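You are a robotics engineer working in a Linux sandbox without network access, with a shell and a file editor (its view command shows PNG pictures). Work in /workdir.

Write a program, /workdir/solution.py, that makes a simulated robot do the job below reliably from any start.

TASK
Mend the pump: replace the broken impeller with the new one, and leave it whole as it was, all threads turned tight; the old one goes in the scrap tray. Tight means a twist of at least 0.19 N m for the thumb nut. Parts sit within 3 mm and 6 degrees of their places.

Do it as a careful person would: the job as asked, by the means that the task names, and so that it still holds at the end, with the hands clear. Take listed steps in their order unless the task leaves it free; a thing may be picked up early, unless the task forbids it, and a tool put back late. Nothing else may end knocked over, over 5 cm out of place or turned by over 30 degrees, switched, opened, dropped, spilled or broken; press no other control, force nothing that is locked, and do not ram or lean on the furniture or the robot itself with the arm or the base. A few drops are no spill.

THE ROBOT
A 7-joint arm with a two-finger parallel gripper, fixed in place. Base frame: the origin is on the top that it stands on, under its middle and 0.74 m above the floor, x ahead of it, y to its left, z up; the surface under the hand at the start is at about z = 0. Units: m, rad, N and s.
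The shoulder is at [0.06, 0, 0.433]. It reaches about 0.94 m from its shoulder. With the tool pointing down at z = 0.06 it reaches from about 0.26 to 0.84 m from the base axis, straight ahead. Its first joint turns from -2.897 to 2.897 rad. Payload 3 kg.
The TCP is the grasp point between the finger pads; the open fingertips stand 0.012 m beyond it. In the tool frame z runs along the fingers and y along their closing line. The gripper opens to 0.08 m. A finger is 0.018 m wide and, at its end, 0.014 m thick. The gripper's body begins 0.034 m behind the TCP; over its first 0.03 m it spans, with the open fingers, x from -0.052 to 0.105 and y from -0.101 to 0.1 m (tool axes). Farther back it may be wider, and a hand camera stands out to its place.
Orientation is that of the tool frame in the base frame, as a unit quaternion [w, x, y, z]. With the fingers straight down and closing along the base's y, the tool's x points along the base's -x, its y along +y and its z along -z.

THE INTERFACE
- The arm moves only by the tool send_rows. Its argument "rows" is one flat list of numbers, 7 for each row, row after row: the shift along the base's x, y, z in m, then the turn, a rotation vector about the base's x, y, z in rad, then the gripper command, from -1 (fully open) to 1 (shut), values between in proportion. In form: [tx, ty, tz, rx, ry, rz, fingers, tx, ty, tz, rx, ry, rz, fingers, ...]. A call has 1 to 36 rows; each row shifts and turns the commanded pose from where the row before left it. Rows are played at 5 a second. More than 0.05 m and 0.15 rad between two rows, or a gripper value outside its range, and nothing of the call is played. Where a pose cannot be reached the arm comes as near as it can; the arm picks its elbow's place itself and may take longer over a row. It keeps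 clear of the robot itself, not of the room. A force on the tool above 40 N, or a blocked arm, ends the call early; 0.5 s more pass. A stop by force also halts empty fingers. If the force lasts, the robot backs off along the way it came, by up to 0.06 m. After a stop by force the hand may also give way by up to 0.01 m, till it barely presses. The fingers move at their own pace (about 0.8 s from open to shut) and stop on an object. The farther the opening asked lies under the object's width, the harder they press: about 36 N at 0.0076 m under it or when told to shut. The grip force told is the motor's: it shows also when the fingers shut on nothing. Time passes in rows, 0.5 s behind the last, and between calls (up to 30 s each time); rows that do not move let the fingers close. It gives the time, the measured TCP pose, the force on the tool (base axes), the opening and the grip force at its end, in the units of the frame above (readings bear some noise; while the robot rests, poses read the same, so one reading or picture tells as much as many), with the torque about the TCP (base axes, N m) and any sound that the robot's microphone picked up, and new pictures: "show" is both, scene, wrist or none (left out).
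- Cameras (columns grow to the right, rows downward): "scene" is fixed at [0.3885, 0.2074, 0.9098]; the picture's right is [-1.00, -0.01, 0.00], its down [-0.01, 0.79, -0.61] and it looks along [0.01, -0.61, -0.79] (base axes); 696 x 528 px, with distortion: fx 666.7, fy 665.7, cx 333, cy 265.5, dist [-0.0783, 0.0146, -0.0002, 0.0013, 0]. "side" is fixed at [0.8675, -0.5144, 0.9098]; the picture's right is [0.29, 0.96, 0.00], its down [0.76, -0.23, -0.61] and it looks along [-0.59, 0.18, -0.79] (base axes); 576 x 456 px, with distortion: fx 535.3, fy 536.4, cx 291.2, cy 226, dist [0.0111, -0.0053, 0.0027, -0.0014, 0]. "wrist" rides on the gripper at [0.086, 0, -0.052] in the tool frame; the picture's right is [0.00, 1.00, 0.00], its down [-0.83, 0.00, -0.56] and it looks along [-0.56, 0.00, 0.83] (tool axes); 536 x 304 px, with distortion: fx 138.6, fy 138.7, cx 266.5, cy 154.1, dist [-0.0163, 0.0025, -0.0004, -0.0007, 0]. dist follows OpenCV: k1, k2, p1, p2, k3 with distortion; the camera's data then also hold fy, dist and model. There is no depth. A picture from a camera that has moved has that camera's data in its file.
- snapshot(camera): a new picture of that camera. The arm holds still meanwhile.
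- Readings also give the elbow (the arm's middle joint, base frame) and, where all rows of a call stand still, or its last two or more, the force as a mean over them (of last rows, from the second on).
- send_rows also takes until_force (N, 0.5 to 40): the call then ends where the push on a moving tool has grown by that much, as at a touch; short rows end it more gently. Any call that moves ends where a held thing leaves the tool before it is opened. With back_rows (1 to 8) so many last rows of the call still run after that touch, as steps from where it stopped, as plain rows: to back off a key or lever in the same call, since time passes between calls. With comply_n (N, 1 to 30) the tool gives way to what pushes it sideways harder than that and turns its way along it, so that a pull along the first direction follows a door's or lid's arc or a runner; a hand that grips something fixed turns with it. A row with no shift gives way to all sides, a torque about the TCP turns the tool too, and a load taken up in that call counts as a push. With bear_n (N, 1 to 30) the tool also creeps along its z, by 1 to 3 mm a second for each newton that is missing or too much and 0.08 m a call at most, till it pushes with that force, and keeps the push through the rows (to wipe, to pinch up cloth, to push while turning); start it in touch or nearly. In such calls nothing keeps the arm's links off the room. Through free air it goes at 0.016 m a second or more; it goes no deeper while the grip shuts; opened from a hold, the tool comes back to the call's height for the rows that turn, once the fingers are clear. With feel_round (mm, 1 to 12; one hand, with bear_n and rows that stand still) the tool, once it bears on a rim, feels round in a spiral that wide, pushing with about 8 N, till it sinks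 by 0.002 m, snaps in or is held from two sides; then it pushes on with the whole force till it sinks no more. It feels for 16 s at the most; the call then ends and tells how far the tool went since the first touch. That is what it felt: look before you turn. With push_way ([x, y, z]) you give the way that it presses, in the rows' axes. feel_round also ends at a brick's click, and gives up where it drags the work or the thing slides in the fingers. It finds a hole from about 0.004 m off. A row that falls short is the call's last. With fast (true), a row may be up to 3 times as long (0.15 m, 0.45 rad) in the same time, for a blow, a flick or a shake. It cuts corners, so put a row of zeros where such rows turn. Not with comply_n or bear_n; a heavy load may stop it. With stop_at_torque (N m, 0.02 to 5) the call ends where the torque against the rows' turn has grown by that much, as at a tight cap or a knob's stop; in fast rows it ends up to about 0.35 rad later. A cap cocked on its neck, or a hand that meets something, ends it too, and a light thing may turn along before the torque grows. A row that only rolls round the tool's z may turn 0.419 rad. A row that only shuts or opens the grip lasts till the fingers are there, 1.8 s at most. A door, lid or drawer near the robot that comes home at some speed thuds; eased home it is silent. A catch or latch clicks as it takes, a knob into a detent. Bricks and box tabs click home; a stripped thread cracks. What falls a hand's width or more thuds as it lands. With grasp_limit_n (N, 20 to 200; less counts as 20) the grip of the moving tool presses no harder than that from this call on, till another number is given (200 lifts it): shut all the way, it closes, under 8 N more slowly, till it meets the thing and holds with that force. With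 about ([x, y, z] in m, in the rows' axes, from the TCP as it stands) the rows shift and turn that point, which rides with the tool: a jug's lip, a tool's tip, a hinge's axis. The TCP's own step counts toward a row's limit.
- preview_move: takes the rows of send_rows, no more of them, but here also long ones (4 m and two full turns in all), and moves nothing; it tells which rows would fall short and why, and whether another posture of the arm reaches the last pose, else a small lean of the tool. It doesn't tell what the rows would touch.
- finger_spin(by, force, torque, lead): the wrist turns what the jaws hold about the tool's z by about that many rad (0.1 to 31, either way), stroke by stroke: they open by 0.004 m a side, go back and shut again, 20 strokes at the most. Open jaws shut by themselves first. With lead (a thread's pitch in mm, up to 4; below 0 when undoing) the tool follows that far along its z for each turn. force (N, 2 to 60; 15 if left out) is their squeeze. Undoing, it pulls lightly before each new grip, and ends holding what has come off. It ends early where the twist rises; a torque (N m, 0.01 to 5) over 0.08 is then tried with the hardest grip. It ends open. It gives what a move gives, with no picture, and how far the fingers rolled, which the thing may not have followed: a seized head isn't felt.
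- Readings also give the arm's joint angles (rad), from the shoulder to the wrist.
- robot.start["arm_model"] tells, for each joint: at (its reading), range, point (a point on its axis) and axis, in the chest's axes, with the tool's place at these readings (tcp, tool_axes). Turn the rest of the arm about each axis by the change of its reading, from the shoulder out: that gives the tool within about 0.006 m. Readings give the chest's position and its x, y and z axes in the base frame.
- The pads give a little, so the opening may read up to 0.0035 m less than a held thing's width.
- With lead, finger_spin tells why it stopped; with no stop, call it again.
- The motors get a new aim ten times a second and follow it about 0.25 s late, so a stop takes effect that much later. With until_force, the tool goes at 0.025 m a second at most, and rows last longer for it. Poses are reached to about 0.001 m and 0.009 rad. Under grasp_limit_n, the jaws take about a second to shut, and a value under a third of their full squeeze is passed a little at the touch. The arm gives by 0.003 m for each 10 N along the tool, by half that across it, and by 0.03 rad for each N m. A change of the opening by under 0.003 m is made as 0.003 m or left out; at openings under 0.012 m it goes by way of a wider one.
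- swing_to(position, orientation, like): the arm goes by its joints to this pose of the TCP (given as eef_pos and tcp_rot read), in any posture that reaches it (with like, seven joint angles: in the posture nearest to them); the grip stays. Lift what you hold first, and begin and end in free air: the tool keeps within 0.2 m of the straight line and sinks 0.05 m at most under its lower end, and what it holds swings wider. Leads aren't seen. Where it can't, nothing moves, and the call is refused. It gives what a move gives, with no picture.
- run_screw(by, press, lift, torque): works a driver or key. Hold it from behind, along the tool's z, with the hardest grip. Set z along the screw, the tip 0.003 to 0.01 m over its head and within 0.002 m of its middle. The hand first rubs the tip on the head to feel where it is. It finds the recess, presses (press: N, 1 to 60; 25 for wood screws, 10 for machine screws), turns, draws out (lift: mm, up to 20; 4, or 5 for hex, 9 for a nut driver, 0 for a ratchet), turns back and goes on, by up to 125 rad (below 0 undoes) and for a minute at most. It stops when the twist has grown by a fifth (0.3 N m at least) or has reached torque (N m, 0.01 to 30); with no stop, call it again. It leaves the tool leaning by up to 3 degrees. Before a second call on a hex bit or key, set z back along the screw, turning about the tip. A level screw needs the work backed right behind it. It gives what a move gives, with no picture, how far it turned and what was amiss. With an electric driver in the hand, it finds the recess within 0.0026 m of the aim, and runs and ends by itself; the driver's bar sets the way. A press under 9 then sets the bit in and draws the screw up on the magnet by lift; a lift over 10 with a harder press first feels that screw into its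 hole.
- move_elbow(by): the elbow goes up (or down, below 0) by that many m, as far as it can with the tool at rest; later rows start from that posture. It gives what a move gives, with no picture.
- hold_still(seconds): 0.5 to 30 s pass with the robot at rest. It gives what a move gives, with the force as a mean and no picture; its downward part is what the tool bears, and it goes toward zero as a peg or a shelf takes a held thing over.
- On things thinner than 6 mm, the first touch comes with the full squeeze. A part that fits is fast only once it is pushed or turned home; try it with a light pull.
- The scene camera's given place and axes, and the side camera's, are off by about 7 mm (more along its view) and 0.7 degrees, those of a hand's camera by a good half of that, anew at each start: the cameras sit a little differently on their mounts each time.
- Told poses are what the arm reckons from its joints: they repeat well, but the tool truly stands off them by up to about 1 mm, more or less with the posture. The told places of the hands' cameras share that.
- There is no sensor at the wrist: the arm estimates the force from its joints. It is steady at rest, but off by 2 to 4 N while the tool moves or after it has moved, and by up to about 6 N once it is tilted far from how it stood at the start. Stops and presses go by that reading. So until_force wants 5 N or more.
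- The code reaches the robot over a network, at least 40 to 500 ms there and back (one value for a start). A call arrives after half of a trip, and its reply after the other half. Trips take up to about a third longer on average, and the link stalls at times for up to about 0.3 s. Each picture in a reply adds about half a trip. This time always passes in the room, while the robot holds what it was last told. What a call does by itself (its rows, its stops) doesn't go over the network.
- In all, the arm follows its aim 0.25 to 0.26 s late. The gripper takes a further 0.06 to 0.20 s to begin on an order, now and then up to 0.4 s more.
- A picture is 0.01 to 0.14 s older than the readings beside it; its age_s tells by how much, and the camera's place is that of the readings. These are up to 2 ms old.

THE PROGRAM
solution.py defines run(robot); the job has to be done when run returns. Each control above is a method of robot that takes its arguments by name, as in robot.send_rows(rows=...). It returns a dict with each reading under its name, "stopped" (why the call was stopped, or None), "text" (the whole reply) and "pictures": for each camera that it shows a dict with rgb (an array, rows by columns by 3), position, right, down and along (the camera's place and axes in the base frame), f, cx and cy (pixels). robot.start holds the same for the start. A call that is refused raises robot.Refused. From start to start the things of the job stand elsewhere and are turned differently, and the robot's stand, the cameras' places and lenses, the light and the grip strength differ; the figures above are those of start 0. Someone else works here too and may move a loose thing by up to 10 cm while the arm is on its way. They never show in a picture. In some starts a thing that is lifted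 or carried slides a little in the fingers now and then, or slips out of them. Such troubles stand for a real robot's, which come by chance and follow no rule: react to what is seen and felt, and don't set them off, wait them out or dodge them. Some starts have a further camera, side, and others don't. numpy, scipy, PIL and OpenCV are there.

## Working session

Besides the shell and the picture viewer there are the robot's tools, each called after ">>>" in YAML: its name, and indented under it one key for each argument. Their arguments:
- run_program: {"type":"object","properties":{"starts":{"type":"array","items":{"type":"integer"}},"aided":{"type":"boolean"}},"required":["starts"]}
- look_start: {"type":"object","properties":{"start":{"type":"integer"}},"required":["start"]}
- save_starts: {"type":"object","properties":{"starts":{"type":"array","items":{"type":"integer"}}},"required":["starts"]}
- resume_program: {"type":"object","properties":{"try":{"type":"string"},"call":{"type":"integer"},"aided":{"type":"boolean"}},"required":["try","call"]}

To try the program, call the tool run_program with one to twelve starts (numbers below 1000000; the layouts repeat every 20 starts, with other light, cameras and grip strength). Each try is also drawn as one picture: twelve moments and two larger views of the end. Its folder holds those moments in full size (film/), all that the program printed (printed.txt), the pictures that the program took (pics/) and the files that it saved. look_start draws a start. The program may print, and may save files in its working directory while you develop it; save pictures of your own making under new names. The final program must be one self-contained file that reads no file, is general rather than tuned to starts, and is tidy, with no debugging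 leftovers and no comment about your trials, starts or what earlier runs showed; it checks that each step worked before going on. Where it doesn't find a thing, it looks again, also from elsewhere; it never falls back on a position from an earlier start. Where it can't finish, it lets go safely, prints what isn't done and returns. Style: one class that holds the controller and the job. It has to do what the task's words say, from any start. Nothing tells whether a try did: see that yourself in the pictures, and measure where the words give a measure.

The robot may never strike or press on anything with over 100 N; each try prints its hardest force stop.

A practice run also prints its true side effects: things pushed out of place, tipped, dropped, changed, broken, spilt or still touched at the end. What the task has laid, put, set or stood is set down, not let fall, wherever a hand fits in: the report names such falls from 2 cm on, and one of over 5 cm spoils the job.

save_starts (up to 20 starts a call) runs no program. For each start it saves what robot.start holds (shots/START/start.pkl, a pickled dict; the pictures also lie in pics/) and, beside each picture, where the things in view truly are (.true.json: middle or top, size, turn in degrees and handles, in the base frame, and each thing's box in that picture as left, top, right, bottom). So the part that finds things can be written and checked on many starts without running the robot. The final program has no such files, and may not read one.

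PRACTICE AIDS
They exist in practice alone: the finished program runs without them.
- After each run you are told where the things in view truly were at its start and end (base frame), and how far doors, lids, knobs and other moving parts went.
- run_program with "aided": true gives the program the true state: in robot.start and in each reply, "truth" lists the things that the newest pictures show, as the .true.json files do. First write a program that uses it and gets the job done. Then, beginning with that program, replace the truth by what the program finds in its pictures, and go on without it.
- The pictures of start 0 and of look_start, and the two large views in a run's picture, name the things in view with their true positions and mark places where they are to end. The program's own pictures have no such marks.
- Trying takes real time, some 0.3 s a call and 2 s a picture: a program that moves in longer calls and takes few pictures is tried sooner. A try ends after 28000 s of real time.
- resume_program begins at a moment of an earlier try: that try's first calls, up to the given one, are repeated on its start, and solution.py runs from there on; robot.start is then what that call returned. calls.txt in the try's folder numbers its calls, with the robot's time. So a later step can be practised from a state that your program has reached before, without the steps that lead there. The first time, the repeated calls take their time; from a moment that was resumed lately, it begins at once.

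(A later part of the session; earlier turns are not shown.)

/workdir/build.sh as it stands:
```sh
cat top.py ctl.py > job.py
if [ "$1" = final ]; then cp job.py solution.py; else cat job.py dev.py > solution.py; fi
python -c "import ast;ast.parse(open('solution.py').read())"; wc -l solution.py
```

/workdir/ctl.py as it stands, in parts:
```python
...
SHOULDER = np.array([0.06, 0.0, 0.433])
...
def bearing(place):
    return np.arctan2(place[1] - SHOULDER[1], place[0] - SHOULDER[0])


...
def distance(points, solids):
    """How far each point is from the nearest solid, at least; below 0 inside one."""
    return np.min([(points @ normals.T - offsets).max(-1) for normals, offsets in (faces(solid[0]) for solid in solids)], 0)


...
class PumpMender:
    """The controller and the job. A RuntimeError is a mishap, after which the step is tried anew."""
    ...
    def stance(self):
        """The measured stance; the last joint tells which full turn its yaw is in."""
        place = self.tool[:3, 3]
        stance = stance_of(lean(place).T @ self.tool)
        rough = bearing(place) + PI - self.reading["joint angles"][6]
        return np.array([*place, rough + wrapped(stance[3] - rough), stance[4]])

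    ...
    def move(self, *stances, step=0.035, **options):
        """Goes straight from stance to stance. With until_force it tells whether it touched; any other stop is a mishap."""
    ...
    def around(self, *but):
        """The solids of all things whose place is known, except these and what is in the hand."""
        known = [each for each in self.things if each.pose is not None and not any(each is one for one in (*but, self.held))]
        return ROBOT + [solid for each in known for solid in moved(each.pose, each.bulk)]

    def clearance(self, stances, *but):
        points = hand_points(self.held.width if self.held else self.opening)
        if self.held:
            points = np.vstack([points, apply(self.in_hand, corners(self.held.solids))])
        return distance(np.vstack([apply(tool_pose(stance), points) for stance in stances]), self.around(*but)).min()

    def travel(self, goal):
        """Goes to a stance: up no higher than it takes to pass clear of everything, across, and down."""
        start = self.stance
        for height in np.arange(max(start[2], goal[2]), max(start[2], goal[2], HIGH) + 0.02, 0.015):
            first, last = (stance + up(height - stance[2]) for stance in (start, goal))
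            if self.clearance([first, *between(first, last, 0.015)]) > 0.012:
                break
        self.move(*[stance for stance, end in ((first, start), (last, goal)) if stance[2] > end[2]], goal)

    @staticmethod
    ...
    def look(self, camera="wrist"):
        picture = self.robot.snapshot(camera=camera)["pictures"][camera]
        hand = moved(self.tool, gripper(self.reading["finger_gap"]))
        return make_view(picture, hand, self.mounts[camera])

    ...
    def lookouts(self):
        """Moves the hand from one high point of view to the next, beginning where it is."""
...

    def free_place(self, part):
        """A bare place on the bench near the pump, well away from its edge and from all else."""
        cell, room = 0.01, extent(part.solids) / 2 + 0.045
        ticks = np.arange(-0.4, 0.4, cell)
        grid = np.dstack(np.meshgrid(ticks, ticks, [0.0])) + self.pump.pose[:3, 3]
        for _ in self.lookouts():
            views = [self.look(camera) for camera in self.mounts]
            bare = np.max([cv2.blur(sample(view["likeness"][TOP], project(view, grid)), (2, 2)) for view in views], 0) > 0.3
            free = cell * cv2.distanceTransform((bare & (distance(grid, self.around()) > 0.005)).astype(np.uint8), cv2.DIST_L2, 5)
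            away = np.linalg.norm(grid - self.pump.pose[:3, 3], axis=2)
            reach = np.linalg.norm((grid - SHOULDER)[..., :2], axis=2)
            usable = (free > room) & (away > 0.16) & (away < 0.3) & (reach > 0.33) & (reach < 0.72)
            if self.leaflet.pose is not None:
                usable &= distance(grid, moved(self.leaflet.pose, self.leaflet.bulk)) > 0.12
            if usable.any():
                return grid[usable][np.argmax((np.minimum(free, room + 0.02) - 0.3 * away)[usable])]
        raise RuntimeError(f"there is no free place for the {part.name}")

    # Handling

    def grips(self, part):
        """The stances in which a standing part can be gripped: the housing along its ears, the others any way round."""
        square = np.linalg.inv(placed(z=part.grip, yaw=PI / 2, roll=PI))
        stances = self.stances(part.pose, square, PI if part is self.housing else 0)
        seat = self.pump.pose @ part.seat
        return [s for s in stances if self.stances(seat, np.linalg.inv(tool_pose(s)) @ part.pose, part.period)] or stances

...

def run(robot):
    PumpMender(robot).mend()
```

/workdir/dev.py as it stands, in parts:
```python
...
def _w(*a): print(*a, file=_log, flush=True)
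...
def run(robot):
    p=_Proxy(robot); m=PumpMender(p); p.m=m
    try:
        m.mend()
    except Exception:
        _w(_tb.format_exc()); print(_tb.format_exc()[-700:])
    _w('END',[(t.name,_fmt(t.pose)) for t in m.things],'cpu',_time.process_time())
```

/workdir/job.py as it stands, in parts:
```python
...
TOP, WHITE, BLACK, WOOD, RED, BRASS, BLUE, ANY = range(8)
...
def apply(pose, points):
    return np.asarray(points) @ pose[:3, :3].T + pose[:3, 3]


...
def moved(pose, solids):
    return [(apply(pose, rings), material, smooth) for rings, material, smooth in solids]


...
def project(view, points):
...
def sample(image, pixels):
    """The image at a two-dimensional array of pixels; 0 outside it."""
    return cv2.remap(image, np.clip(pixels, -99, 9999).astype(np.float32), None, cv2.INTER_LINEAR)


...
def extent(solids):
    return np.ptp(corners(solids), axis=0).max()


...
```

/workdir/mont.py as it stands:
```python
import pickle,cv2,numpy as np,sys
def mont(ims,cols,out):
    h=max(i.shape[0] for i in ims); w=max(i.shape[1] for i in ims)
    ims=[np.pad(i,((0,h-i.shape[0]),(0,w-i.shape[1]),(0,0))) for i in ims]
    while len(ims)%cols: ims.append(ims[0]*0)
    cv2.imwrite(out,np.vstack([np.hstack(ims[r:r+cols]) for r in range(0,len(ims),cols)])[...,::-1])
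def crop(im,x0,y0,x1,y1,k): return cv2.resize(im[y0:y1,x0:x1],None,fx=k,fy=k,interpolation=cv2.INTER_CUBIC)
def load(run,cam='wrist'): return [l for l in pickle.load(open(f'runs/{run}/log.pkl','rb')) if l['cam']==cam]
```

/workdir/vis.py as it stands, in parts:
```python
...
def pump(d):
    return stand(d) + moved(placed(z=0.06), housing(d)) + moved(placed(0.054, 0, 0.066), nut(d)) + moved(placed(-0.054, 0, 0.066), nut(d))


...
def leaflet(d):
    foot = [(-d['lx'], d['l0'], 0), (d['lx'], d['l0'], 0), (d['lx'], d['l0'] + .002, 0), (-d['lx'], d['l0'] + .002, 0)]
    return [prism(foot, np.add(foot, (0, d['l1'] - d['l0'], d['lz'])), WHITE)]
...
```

View /workdir/v/a.png

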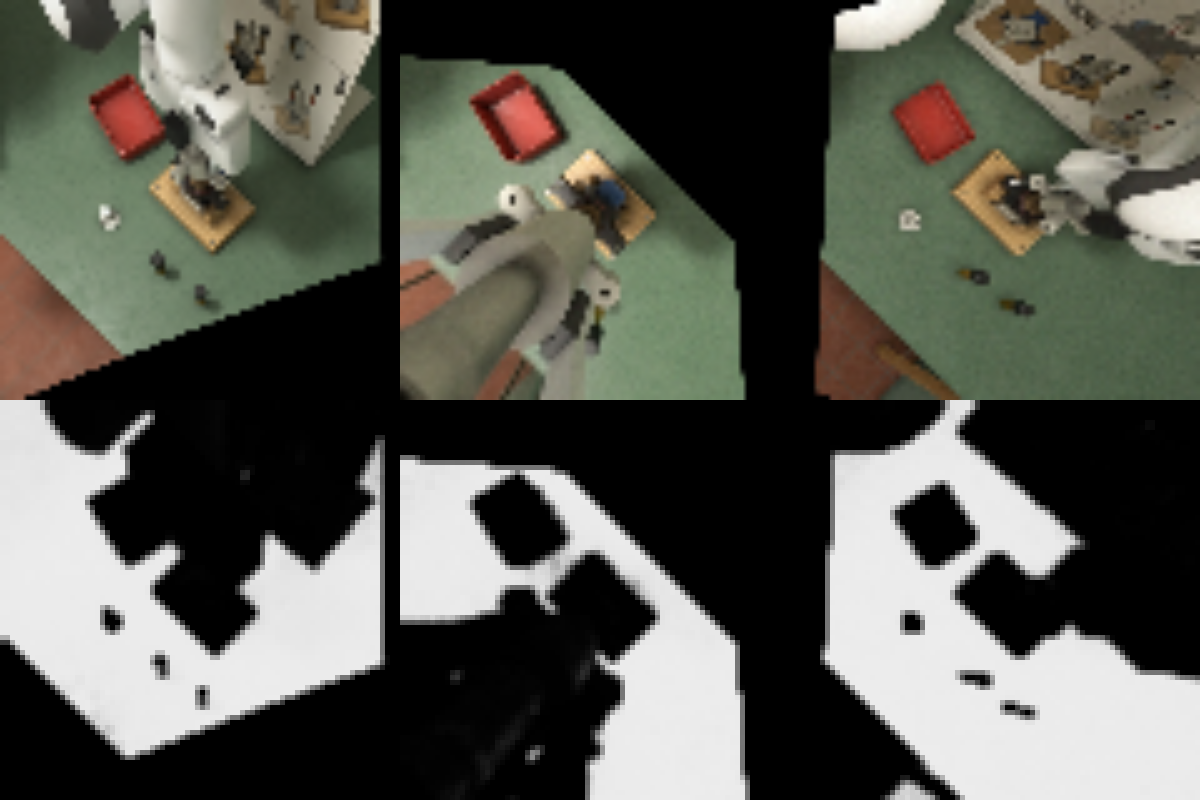

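```bash
cd /workdir; python - <<'E'
import re
s=open('ctl.py').read()
old=s[s.index("    def free_place(self, part):"):s.index("    # Handling")]
new='''    def free_place(self, part):
        """A bare place on the bench near the pump, as well away from its edge and from all else as can be had."""
        cell = 0.01
        ticks = np.arange(-0.5, 0.5, cell)
        grid = np.dstack(np.meshgrid(ticks, ticks, [0.0])) + self.pump.pose[:3, 3]
        away = np.linalg.norm(grid - self.pump.pose[:3, 3], axis=2)
        reach = np.linalg.norm((grid - SHOULDER)[..., :2], axis=2)
        tall = distance(grid + (0, 0, 0.07), self.around())
        bare = np.zeros(away.shape, bool)
        for _ in self.lookouts():
            for view in map(self.look, self.mounts):
                bare |= cv2.blur(sample(view["likeness"][TOP], project(view, grid)), (2, 2)) > 0.3
            free = (bare & (distance(grid, self.around()) > 0.005)).astype(np.uint8)
            room = cell * cv2.distanceTransform(free, cv2.DIST_L2, 5) - extent(part.solids) / 2
            usable = (room > 0.025) & (away > 0.16) & (away < 0.4) & (reach > 0.32) & (reach < 0.74)
            if self.leaflet.pose is not None:
                usable &= distance(grid, moved(self.leaflet.pose, self.leaflet.bulk)) > 0.11
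            if usable.any():
                return grid[usable][np.argmax((np.minimum(room, 0.055) - 0.3 * away)[usable])]
        raise RuntimeError(f"there is no free place for the {part.name}")

'''.replace("        tall = distance(grid + (0, 0, 0.07), self.around())\n","")
s=s.replace(old,new)
s=s.replace('''        self.move(*[stance for stance, end in ((first, start), (last, goal)) if stance[2] > end[2]], goal)
''','''        corners = [stance for stance, end in ((first, start), (last, goal)) if stance[2] > end[2]]
        self.move(*corners, goal, step=0.02 if self.held else 0.035)
'''.replace("corners","bends"))
open('ctl.py','w').write(s)
d=open('dev.py').read()
d=d.replace('''def run(robot):
''','''class _Quit(Exception): pass
_back=PumpMender.back_off
def _collect(self):
    _back(self)
    lost=[t for t in (*self.nuts,self.housing,self.old,self.new) if t.pose is None]
    if not lost: return
    t=lost[0]; at=self.stance[:3].copy(); _w('COLLECT',t.name,'call',self.robot.n)
    T=[]
    for k,_ in enumerate(self.lookouts()):
        if k==0: continue
        for c in self.mounts: self.look(c); T+=self.robot.truth or []
        if k==3: break
    known=[x.pose[:3,3] for x in self.things if x.pose is not None and x.name==t.name]
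    key={'housing':'housing','thumb nut':'nut','broken impeller':'broken','new impeller':'new'}[t.name]
    c=[x for x in T if key in x['name'] and all(np.linalg.norm(np.subtract(x['centre'],p)[:2])>.012 for p in known)]
    if not c: _w('NOT IN TRUTH',{x['name'] for x in T}); raise _Quit
    c=c[-1]; P=apply(np.linalg.inv(self.pump.pose),c['centre'])
    msg=f"DROP {t.name} from {np.round(apply(np.linalg.inv(self.pump.pose),at),2)} to {np.round(P,3)} tilt {c['tilt']} size {c['size']}"
    _w(msg,c); print(msg)
    for r in (1.6,3.1,4.6,6.1):
        s=np.array([*c['centre'][:2],c['centre'][2]+.06,bearing(c['centre'])+r,0])
        while self.clearance([s])<.012: s[2]+=.01
        self.travel(s); self.look()
    _w('COLLECTED',self.robot.n)
    if c['tilt']>10 or c['foot_top_z'][0]>.003: raise _Quit
PumpMender.back_off=_collect
def run(robot):
''').replace("    except Exception:\n","    except _Quit: pass\n    except Exception:\n")
open('dev.py','w').write(d)
E
sh build.sh
```

```text
890 solution.py
```

>>> run_program:
  starts: [20,22,23,24,27,28,29,30,32,33,34,35]
  aided: true

```text
start 20: the program ran to its end; ended at 1166 s after 619 calls; force stops 0; side effects: none; picture: runs/016_start20/film.png
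truly, at the start (base frame, m): new impeller middle [0.48, -0.314, 0.013], turned 127.0 degrees; pump housing middle [0.427, -0.421, 0.09], turned 135.0 degrees; thumb nut middle [0.455, -0.47, 0.091], turned 135.0 degrees; thumb nut middle [0.379, -0.393, 0.091], turned 135.0 degrees; scrap top [0.114, -0.214, 0.004], turned 124.0 degrees; scrap tray middle [0.114, -0.214, 0.013], turned 124.0 degrees
truly, at the end (base frame, m): new impeller middle [0.418, -0.432, 0.077], turned 136.0 degrees; pump housing middle [0.427, -0.421, 0.09], turned 135.0 degrees; thumb nut middle [0.455, -0.47, 0.091], turned -19.0 degrees; thumb nut middle [0.379, -0.393, 0.091], turned 50.0 degrees; broken impeller middle [0.116, -0.223, 0.017], turned -146.0 degrees; scrap top [0.114, -0.214, 0.004], turned 124.0 degrees; leaflet middle [0.274, -0.672, 0.133], turned 130.0 degrees
Trying again: the housing slipped out of the fingers.
DROP housing from [ 0.21 -0.06  0.16] to [0.226 0.019 0.03 ] tilt 0 size [0.132, 0.086, 0.06]
Trying again: the thumb nut slipped out of the fingers.
DROP thumb nut from [-0.06 -0.15  0.17] to [-0.067 -0.149  0.025] tilt 0 size [0.026, 0.026, 0.05]
Trying again: the thumb nut does not get tight.

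start 22: the program ran to its end; ended at 595 s after 369 calls; force stops 0; side effects: none; picture: runs/016_start22/film.png
truly, at the start (base frame, m): new impeller middle [0.217, -0.316, 0.013], turned 126.0 degrees; pump housing middle [0.321, -0.457, 0.09], turned 135.0 degrees; thumb nut middle [0.349, -0.505, 0.091], turned 135.0 degrees; thumb nut middle [0.273, -0.429, 0.091], turned 135.0 degrees; scrap top [0.005, -0.274, 0.004], turned 124.0 degrees
truly, at the end (base frame, m): new impeller middle [0.311, -0.467, 0.077], turned 137.0 degrees; pump housing middle [0.321, -0.457, 0.09], turned 135.0 degrees; thumb nut middle [0.349, -0.505, 0.091], turned 76.0 degrees; thumb nut middle [0.273, -0.429, 0.091], turned 129.0 degrees; broken impeller middle [0.003, -0.281, 0.017], turned 100.0 degrees; scrap top [0.005, -0.274, 0.004], turned 124.0 degrees; leaflet middle [0.097, -0.669, 0.133], turned 150.0 degrees

start 23: the program ran to its end; ended at 741 s after 451 calls; force stops 0; side effects: none; picture: runs/016_start23/film.png
truly, at the start (base frame, m): new impeller middle [0.189, 0.413, 0.013], turned 115.0 degrees; pump housing middle [0.351, 0.498, 0.09], turned -135.0 degrees; thumb nut middle [0.399, 0.526, 0.091], turned -135.0 degrees; thumb nut middle [0.322, 0.45, 0.091], turned -135.0 degrees; scrap top [0.107, 0.321, 0.004], turned -147.0 degrees; leaflet middle [0.649, 0.264, 0.133], turned -141.0 degrees
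truly, at the end (base frame, m): new impeller middle [0.361, 0.488, 0.077], turned 42.0 degrees; pump housing middle [0.351, 0.498, 0.09], turned -135.0 degrees; thumb nut middle [0.399, 0.526, 0.091], turned 131.0 degrees; thumb nut middle [0.322, 0.45, 0.091], turned 98.0 degrees; broken impeller middle [0.109, 0.327, 0.017], turned -3.0 degrees; scrap top [0.107, 0.321, 0.004], turned -147.0 degrees; leaflet middle [0.649, 0.264, 0.133], turned -141.0 degrees; scrap tray middle [0.107, 0.321, 0.013], turned -147.0 degrees

start 24: the program ran to its end; ended at 680 s after 458 calls; force stops 0; side effects: none; picture: runs/016_start24/film.png
truly, at the start (base frame, m): new impeller middle [0.466, 0.122, 0.013], turned 177.0 degrees; pump housing middle [0.563, 0.286, 0.09], turned -135.0 degrees; thumb nut middle [0.611, 0.314, 0.091], turned -135.0 degrees; thumb nut middle [0.535, 0.238, 0.091], turned -135.0 degrees; scrap top [0.354, -0.007, 0.004], turned -133.0 degrees; scrap tray middle [0.354, -0.007, 0.013], turned -133.0 degrees; leaflet middle [0.808, 0.083, 0.133], turned -145.0 degrees
truly, at the end (base frame, m): new impeller middle [0.573, 0.276, 0.077], turned -138.0 degrees; pump housing middle [0.563, 0.286, 0.09], turned -135.0 degrees; thumb nut middle [0.611, 0.314, 0.091], turned -118.0 degrees; thumb nut middle [0.535, 0.238, 0.091], turned 141.0 degrees; broken impeller middle [0.363, -0.005, 0.017], turned -159.0 degrees; scrap top [0.354, -0.007, 0.004], turned -133.0 degrees; leaflet middle [0.808, 0.083, 0.133], turned -145.0 degrees

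start 27: the program ran to its end; ended at 160 s after 82 calls; force stops 0; side effects: none; picture: runs/016_start27/film.png
truly, at the start (base frame, m): new impeller middle [0.553, -0.228, 0.013], turned -51.0 degrees; pump housing middle [0.5, -0.096, 0.09], turned 180.0 degrees; thumb nut middle [0.554, -0.11, 0.091], turned 180.0 degrees; thumb nut middle [0.446, -0.11, 0.091], turned 180.0 degrees; scrap top [0.252, -0.105, 0.004], turned 44.0 degrees
truly, at the end (base frame, m): new impeller middle [0.553, -0.228, 0.013], turned -51.0 degrees; pump housing middle [0.5, -0.096, 0.09], turned 180.0 degrees; thumb nut middle [0.554, -0.11, 0.091], turned 180.0 degrees; thumb nut middle [0.501, 0.049, 0.025], turned 154.0 degrees; scrap top [0.252, -0.105, 0.004], turned 44.0 degrees; scrap tray middle [0.252, -0.105, 0.013], turned 44.0 degrees
Trying again: the thumb nut slipped out of the fingers.
d()
    ~~~~~~^^
  File "solution.py", line 792, in mend
    self.back_off()
    ~~~~~~~~~~~~~^^
  File "solution.py", line 860, in _collect
    _back(self)
    ~~~~~^^^^^^
  File "solution.py", line 850, in g
    try: r=f(self,*a,**k)
           ~^^^^^^^^^^^^^
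  File "solution.py", line 780, in back_off
    self.move(self.stance + up(max(0.16 - self.stance[2], 0.01)), step=0.02)
    ~~~~~~~~~^^^^^^^^^^^^^^^^^^^^^^^^^^^^^^^^^^^^^^^^^^^^^^^^^^^^^^^^^^^^^^^
  File "solution.py", line 434, in move
    raise RuntimeError(f"the arm was stopped: {self.reading['stopped']}")
RuntimeError: the arm was stopped: stopped in row 1: the held thing left the tool; the commanded pose is now the measured one

start 28: the program ran to its end; ended at 661 s after 438 calls; force stops 0; side effects: none; picture: runs/016_start28/film.png
truly, at the start (base frame, m): new impeller middle [0.335, -0.324, 0.013], turned -176.0 degrees; pump housing middle [0.321, -0.457, 0.09], turned 135.0 degrees; thumb nut middle [0.349, -0.505, 0.091], turned 135.0 degrees; thumb nut middle [0.273, -0.429, 0.091], turned 135.0 degrees; scrap top [0.126, -0.341, 0.004], turned 101.0 degrees; scrap tray middle [0.126, -0.341, 0.013], turned 101.0 degrees; leaflet middle [0.141, -0.722, 0.133], turned 130.0 degrees
truly, at the end (base frame, m): new impeller middle [0.311, -0.466, 0.077], turned -134.0 degrees; pump housing middle [0.32, -0.457, 0.09], turned 135.0 degrees; thumb nut middle [0.349, -0.505, 0.091], turned 161.0 degrees; thumb nut middle [0.273, -0.429, 0.091], turned 50.0 degrees; broken impeller middle [0.128, -0.35, 0.017], turned 118.0 degrees; scrap top [0.126, -0.341, 0.004], turned 101.0 degrees; scrap tray middle [0.126, -0.341, 0.013], turned 101.0 degrees; leaflet middle [0.141, -0.722, 0.133], turned 130.0 degrees
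Trying again: the housing slipped out of the fingers.
DROP housing from [-0.17 -0.14  0.16] to [-0.164 -0.142  0.03 ] tilt 0 size [0.132, 0.086, 0.06]

start 29: the program ran to its end; ended at 640 s after 389 calls; force stops 0; side effects: none; picture: runs/016_start29/film.png
truly, at the start (base frame, m): new impeller middle [0.302, -0.535, 0.013], turned 169.0 degrees; pump housing middle [0.392, -0.457, 0.09], turned 135.0 degrees; thumb nut middle [0.42, -0.505, 0.091], turned 135.0 degrees; thumb nut middle [0.344, -0.429, 0.091], turned 135.0 degrees; scrap top [0.175, -0.397, 0.004], turned 136.0 degrees; scrap tray middle [0.175, -0.397, 0.013], turned 136.0 degrees; leaflet middle [0.077, -0.595, 0.133], turned 126.0 degrees
truly, at the end (base frame, m): new impeller middle [0.382, -0.466, 0.077], turned 136.0 degrees; pump housing middle [0.392, -0.457, 0.09], turned 135.0 degrees; thumb nut middle [0.42, -0.505, 0.091], turned 65.0 degrees; thumb nut middle [0.344, -0.429, 0.091], turned 128.0 degrees; broken impeller middle [0.179, -0.406, 0.017], turned 124.0 degrees; scrap top [0.175, -0.397, 0.004], turned 136.0 degrees; scrap tray middle [0.175, -0.397, 0.013], turned 136.0 degrees; leaflet middle [0.077, -0.595, 0.133], turned 126.0 degrees
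Trying again: the housing does not go on.

start 30: the program ran to its end; ended at 624 s after 351 calls; force stops 0; side effects: none; picture: runs/016_start30/film.png
truly, at the start (base frame, m): new impeller middle [0.235, -0.379, 0.013], turned 147.0 degrees; pump housing middle [0.392, -0.457, 0.09], turned 135.0 degrees; thumb nut middle [0.42, -0.505, 0.091], turned 135.0 degrees; thumb nut middle [0.344, -0.429, 0.091], turned 135.0 degrees; scrap top [0.27, -0.169, 0.004], turned 124.0 degrees; leaflet middle [0.056, -0.576, 0.133], turned 123.0 degrees; scrap tray middle [0.27, -0.169, 0.013], turned 124.0 degrees
truly, at the end (base frame, m): new impeller middle [0.382, -0.466, 0.077], turned 132.0 degrees; pump housing middle [0.391, -0.457, 0.09], turned 135.0 degrees; thumb nut middle [0.42, -0.505, 0.091], turned 125.0 degrees; thumb nut middle [0.344, -0.428, 0.091], turned 129.0 degrees; broken impeller middle [0.275, -0.173, 0.017], turned 141.0 degrees; scrap top [0.27, -0.169, 0.004], turned 124.0 degrees; leaflet middle [0.056, -0.576, 0.133], turned 123.0 degrees; scrap tray middle [0.27, -0.169, 0.013], turned 124.0 degrees

start 32: the program ran to its end; ended at 680 s after 356 calls; force stops 0; side effects: none; picture: runs/016_start32/film.png
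truly, at the start (base frame, m): new impeller middle [0.437, -0.363, 0.013], turned 32.0 degrees; pump housing middle [0.392, -0.457, 0.09], turned 135.0 degrees; thumb nut middle [0.42, -0.505, 0.091], turned 135.0 degrees; thumb nut middle [0.344, -0.429, 0.091], turned 135.0 degrees; scrap top [0.238, -0.23, 0.004], turned 107.0 degrees; leaflet middle [0.109, -0.577, 0.133], turned 126.0 degrees; scrap tray middle [0.238, -0.23, 0.013], turned 107.0 degrees
truly, at the end (base frame, m): new impeller middle [0.382, -0.467, 0.077], turned 44.0 degrees; pump housing middle [0.392, -0.458, 0.09], turned 135.0 degrees; thumb nut middle [0.42, -0.505, 0.091], turned 65.0 degrees; thumb nut middle [0.344, -0.429, 0.091], turned 52.0 degrees; broken impeller middle [0.243, -0.238, 0.017], turned 122.0 degrees; scrap top [0.238, -0.23, 0.004], turned 107.0 degrees; leaflet middle [0.109, -0.577, 0.133], turned 126.0 degrees; scrap tray middle [0.238, -0.23, 0.013], turned 107.0 degrees

start 33: the program ran to its end; ended at 571 s after 344 calls; force stops 0; side effects: none; picture: runs/016_start33/film.png
truly, at the start (base frame, m): new impeller middle [0.348, -0.521, 0.013], turned 111.0 degrees; pump housing middle [0.427, -0.421, 0.09], turned 135.0 degrees; thumb nut middle [0.455, -0.47, 0.091], turned 135.0 degrees; thumb nut middle [0.379, -0.393, 0.091], turned 135.0 degrees; scrap top [0.305, -0.254, 0.004], turned 160.0 degrees; scrap tray middle [0.305, -0.254, 0.013], turned 160.0 degrees; leaflet middle [0.249, -0.639, 0.133], turned 131.0 degrees
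truly, at the end (base frame, m): new impeller middle [0.417, -0.432, 0.077], turned -139.0 degrees; pump housing middle [0.427, -0.422, 0.09], turned 134.0 degrees; thumb nut middle [0.455, -0.47, 0.091], turned 75.0 degrees; thumb nut middle [0.379, -0.393, 0.091], turned 45.0 degrees; broken impeller middle [0.312, -0.262, 0.017], turned 150.0 degrees; scrap top [0.305, -0.254, 0.004], turned 160.0 degrees; leaflet middle [0.249, -0.639, 0.133], turned 131.0 degrees; scrap tray middle [0.305, -0.254, 0.013], turned 160.0 degrees

start 34: the program ran to its end; ended at 634 s after 352 calls; force stops 0; side effects: none; picture: runs/016_start34/film.png
truly, at the start (base frame, m): new impeller middle [0.296, -0.018, 0.013], turned 46.0 degrees; pump housing middle [0.45, -0.146, 0.09], turned 180.0 degrees; thumb nut middle [0.504, -0.16, 0.091], turned 180.0 degrees; thumb nut middle [0.396, -0.16, 0.091], turned 180.0 degrees; broken impeller middle [0.45, -0.16, 0.077], turned 180.0 degrees; scrap top [0.255, -0.196, 0.004], turned 134.0 degrees; scrap tray middle [0.255, -0.196, 0.013], turned 134.0 degrees
truly, at the end (base frame, m): new impeller middle [0.45, -0.16, 0.077], turned 9.0 degrees; pump housing middle [0.45, -0.146, 0.09], turned 179.0 degrees; thumb nut middle [0.504, -0.16, 0.091], turned -137.0 degrees; thumb nut middle [0.396, -0.16, 0.091], turned 101.0 degrees; broken impeller middle [0.259, -0.2, 0.017], turned 156.0 degrees; scrap top [0.255, -0.196, 0.004], turned 134.0 degrees; scrap tray middle [0.255, -0.196, 0.013], turned 134.0 degrees; leaflet middle [0.394, -0.487, 0.133], turned 163.0 degrees

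start 35: the program ran to its end; ended at 663 s after 383 calls; force stops 0; side effects: none; picture: runs/016_start35/film.png
truly, at the start (base frame, m): new impeller middle [0.465, 0.27, 0.013], turned -172.0 degrees; pump housing middle [0.6, 0.204, 0.09], turned 180.0 degrees; thumb nut middle [0.654, 0.19, 0.091], turned 180.0 degrees; thumb nut middle [0.546, 0.19, 0.091], turned 180.0 degrees; scrap top [0.248, 0.219, 0.004], turned -169.0 degrees; scrap tray middle [0.248, 0.219, 0.013], turned -169.0 degrees; leaflet middle [0.497, -0.065, 0.133], turned 172.0 degrees
truly, at the end (base frame, m): pump housing middle [0.601, 0.204, 0.09], turned 180.0 degrees; thumb nut middle [0.546, 0.19, 0.091], turned 72.0 degrees; thumb nut middle [0.573, 0.265, 0.025], turned -159.0 degrees; broken impeller middle [0.253, 0.225, 0.017], turned 163.0 degrees; scrap top [0.248, 0.219, 0.004], turned -169.0 degrees
Trying again: the thumb nut slipped out of the fingers.
DROP thumb nut from [ 0.01 -0.15  0.16] to [ 0.015 -0.125  0.025] tilt 0 size [0.026, 0.026, 0.05]
Trying again: the thumb nut slipped out of the fingers.
Trying again: the thumb nut slipped out of the fingers.
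DROP thumb nut from [ 0.04 -0.04  0.16] to [ 0.028 -0.074  0.025] tilt 0 size [0.026, 0.026, 0.05]
Trying again: there is no room for the hand.
Trying again: there is no room for the hand.
Trying again: there is no room for the hand.
Trying again: there is no room for the hand.
Trying again: there is no room for the hand.
Not done
```

```bash
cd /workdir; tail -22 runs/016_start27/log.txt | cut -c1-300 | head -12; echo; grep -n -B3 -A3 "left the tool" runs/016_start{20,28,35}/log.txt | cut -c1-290
```

```text
Traceback (most recent call last):
  File "solution.py", line 886, in run
    m.mend()
    ~~~~~~^^
  File "solution.py", line 792, in mend
    self.back_off()
    ~~~~~~~~~~~~~^^
  File "solution.py", line 860, in _collect
    _back(self)
    ~~~~~^^^^^^
  File "solution.py", line 850, in g

runs/016_start20/log.txt-230-#158 snap side
runs/016_start20/log.txt-231-      true in hand [-14.  -1.   3.] tilt 1
runs/016_start20/log.txt-232-      = [ 0.308 -0.241  0.   ]
runs/016_start20/log.txt:233:#159 send16  t=309.7 p=[0.3083, -0.2412, 0.1121] y=180 pi=-0 q=[ 0.1  2.8 -0.2] F=[-0.1, 0.4, -1.0] Tz=0.05 gap=0.0 stopped in row 13: the held thing left the tool; the commanded pose is now the measured one
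runs/016_start20/log.txt-234-! put_aside housing the housing slipped out of the fingers
runs/016_start20/log.txt-235-> back_off 
runs/016_start20/log.txt-236-#160 send3  t=311.2 p=[0.3082, -0.2415, 0.1601] y=180 pi=-0 q=[ 0.4  2.9 -0.5] F=[0.4, 0.9, -0.4] Tz=0.05 gap=0.0 
--
runs/016_start20/log.txt-382-#259 send1  t=495.2 p=[0.57, -0.3715, 0.0479] y=225 pi=0 q=[ 0.5  1.7 -0.9] F=[-0.6, 0.0, 0.2] Tz=0.17 gap=0.0249 
runs/016_start20/log.txt-383-#260 send5 {'until_force': 15} t=497.3 p=[0.5695, -0.3708, 0.0681] y=225 pi=1 q=[ 0.5  1.8 -0.9] F=[-0.8, 1.1, 0.1] Tz=0.18 gap=0.0249 
runs/016_start20/log.txt-384-> slide_on thumb nut
runs/016_start20/log.txt:385:#261 send17  t=499.4 p=[0.5693, -0.3709, 0.1599] y=225 pi=0 q=[ 0.7  1.8 -1. ] F=[-0.4, 0.7, -0.1] Tz=0.09 gap=0.0 stopped in row 5: the held thing left the tool; the commanded pose is now the measured one
runs/016_start20/log.txt-386-! slide_on thumb nut the thumb nut slipped out of the fingers
runs/016_start20/log.txt-387-! refit thumb nut the thumb nut slipped out of the fingers
runs/016_start20/log.txt-388-> back_off 
--
runs/016_start28/log.txt-292-#201 send1  t=312.9 p=[0.5301, -0.4856, 0.0333] y=180 pi=-0 q=[ 0.3  1.5 -0.6] F=[0.7, 0.2, 0.9] Tz=0.16 gap=0.0578 
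runs/016_start28/log.txt-293-#202 send4 {'until_force': 15} t=314.2 p=[0.5299, -0.4856, 0.053] y=180 pi=-0 q=[ 0.3  1.6 -0.6] F=[-0.3, 0.5, -0.3] Tz=-0.07 gap=0.0578 
runs/016_start28/log.txt-294-> slide_on housing
runs/016_start28/log.txt:295:#203 send17  t=316.0 p=[0.5297, -0.4854, 0.1367] y=180 pi=-0 q=[ 0.4  1.7 -0.6] F=[0.1, -1.3, 0.0] Tz=-0.01 gap=0.0 stopped in row 5: the held thing left the tool; the commanded pose is now the measured one
runs/016_start28/log.txt-296-! slide_on housing the housing slipped out of the fingers
runs/016_start28/log.txt-297-! refit housing the housing slipped out of the fingers
runs/016_start28/log.txt-298-> back_off 
--
runs/016_start35/log.txt-119-#80 snap side
runs/016_start35/log.txt-120-      true in hand [-0. -0. 24.] tilt 0
runs/016_start35/log.txt-121-      = [0.601 0.35  0.   ]
runs/016_start35/log.txt:122:#81 send17  t=151.8 p=[0.5951, 0.3372, 0.1532] y=317 pi=-0 q=[ 0.6  1.8 -1.4] F=[2.9, -2.2, -1.2] Tz=-0.09 gap=0.0 heard: thud|stopped in row 12: the held thing left the tool; the commanded pose is now the measured one
runs/016_start35/log.txt-123-! put_aside thumb nut the thumb nut slipped out of the fingers
runs/016_start35/log.txt-124-> back_off 
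runs/016_start35/log.txt-125-#82 send1  t=152.8 p=[0.5948, 0.3372, 0.163] y=317 pi=-0 q=[ 0.6  1.9 -1.4] F=[0.1, -0.4, -0.9] Tz=-0.24 gap=0.0 
--
runs/016_start35/log.txt-370-#253 snap wrist
runs/016_start35/log.txt-371-      settle 2 ['0.53(0.6018,0.3501,0.0000,0.0)']
runs/016_start35/log.txt-372-#254 send1  t=448.1 p=[0.6016, 0.3493, 0.0485] y=225 pi=0 q=[0.5 1.7 0.3] F=[2.4, -0.2, 0.4] Tz=-0.08 gap=0.0244 
runs/016_start35/log.txt:373:#255 send5 {'until_force': 15} t=450.0 p=[0.6014, 0.3489, 0.0681] y=225 pi=0 q=[0.5 1.7 0.3] F=[0.5, 0.7, -2.2] Tz=-0.12 gap=0.0 stopped in row 5: the held thing left the tool; the commanded pose is now the measured one
runs/016_start35/log.txt-374-! pick_up thumb nut the thumb nut slipped out of the fingers
runs/016_start35/log.txt-375-! refit thumb nut the thumb nut slipped out of the fingers
runs/016_start35/log.txt-376-> back_off 
--
runs/016_start35/log.txt-388-#263 send1  t=461.2 p=[0.6013, 0.3493, 0.0487] y=225 pi=0 q=[0.5 1.7 0.2] F=[1.5, 1.3, -0.1] Tz=0.01 gap=0.0244 
runs/016_start35/log.txt-389-#264 send4 {'until_force': 15} t=462.8 p=[0.6012, 0.3497, 0.0686] y=225 pi=0 q=[0.5 1.7 0.2] F=[1.5, 1.3, -1.4] Tz=-0.15 gap=0.0244 
runs/016_start35/log.txt-390-> slide_on thumb nut
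runs/016_start35/log.txt:391:#265 send15  t=466.1 p=[0.5605, 0.2321, 0.1516] y=214 pi=-0 q=[0.6 2.2 0.3] F=[0.1, 0.5, -2.2] Tz=-0.08 gap=0.0 stopped in row 12: the held thing left the tool; the commanded pose is now the measured one
runs/016_start35/log.txt-392-! slide_on thumb nut the thumb nut slipped out of the fingers
runs/016_start35/log.txt-393-! refit thumb nut the thumb nut slipped out of the fingers
runs/016_start35/log.txt-394-> back_off 
```

```bash
cd /workdir; for s in 20 22 23 24 28 29 30 32 33 34 35; do echo "== $s"; awk '/^> screw_down/{printf "\n  screw:"; f=1} /^> (refit|put_aside|scrap|back_off|unscrew)/{f=0} f&&/^      = /{printf " %s",$2}' runs/016_start$s/log.txt; echo; grep -c feel_round runs/016_start$s/log.txt; done
```

```text
== 20

  screw: 0.01 0.01 0.07 0.01 0.01 0.04 0.03 0.0 0.0 0.03 0.27 0.33 0.32
  screw: 0.03 0.07 0.01 0.0 0.02 0.02 0.03 0.05 0.08 0.17 0.18 0.09 0.08 0.08 0.17 0.05 0.18 0.15 0.07 0.17 0.0 0.08 0.13 0.21 0.24 0.08 0.23 0.21 0.16 0.23
  screw: 0.01 0.04 0.03 0.07 0.02 0.0 0.01 0.08 0.02 0.34 0.48
0
== 22

  screw: 0.02 0.03 0.04 0.14 0.01 0.05 0.01 0.09 0.04 0.03 0.07 0.38 0.15 0.34
  screw: 0.0 0.05 0.03 0.02 0.02 0.04 0.05 0.03 0.06 0.41 0.29 0.29 0.13 0.36
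0
== 23

  screw: 0.0 0.06 0.02 0.06 0.03 0.03 0.01 0.02 0.03 0.01 0.26 0.28 0.27 0.28 0.32 0.38
  screw: 0.01 0.12 0.05 0.02 0.01 0.03 0.05 0.03 0.01 0.25 0.2 0.13 0.27 0.07 0.0 0.01 0.2 0.01 0.15 0.08 0.1 0.13 0.15 0.19 0.12 0.02 0.06 0.33 0.25 0.28 0.27 0.34
0
== 24

  screw: 0.03 0.07 0.08 0.02 0.1 0.11 0.03 0.05 0.02 0.07 0.48 0.27 0.12 0.07 0.04 0.12 0.06 0.07 0.11 0.14 0.26 0.25 0.24 0.04 0.05 0.03 0.13 0.13 0.22 0.26 0.19 0.15 0.12 0.02 0.11 0.11 0.24 0.18 0.28 0.31
  screw: 0.04 0.08 0.08 0.04 0.08 0.03 0.01 0.02 0.01 0.38 0.38
0
== 28

  screw: 0.02 0.02 0.01 0.08 0.01 0.02 0.05 0.02 0.04 0.09 0.51 0.15 0.19 0.16 0.25 0.21 0.21 0.27 0.3 0.37
  screw: 0.01 0.16 0.12 0.06 0.06 0.07 0.16 0.02 0.1 0.25 0.0 0.14 0.37 0.18 0.18 0.14 0.12 0.34
0
== 29

  screw: 0.04 0.01 0.02 0.01 0.08 0.0 0.04 0.05 0.02 0.09 0.24 0.39 0.39
  screw: 0.01 0.02 0.13 0.11 0.04 0.03 0.02 0.1 0.01 0.42 0.53
3
== 30

  screw: 0.01 0.06 0.03 0.06 0.01 0.0 0.04 0.1 0.07 0.03 0.15 0.25 0.36 0.43
  screw: 0.07 0.09 0.01 0.01 0.06 0.03 0.02 0.04 0.05 0.32 0.47
0
== 32

  screw: 0.01 0.1 0.06 0.01 0.14 0.02 0.06 0.07 0.06 0.01 0.36 0.21 0.25 0.2 0.32
  screw: 0.09 0.0 0.1 0.03 0.04 0.03 0.02 0.04 0.04 0.49 0.59
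0
== 33

  screw: 0.02 0.11 0.02 0.01 0.01 0.01 0.01 0.02 0.01 0.03 0.33 0.4
  screw: 0.0 0.04 0.06 0.06 0.0 0.05 0.04 0.04 0.02 0.37 0.33
0
== 34

  screw: 0.04 0.03 0.04 0.01 0.03 0.02 0.0 0.02 0.01 0.0 0.25 0.38 0.42
  screw: 0.0 0.03 0.01 0.03 0.08 0.02 0.01 0.02 0.03 0.25 0.35 0.5
0
== 35

  screw: 0.04 0.08 0.03 0.05 0.01 0.01 0.02 0.07 0.0 0.03 0.39 0.16 0.24 0.18 0.23 0.3
0
```

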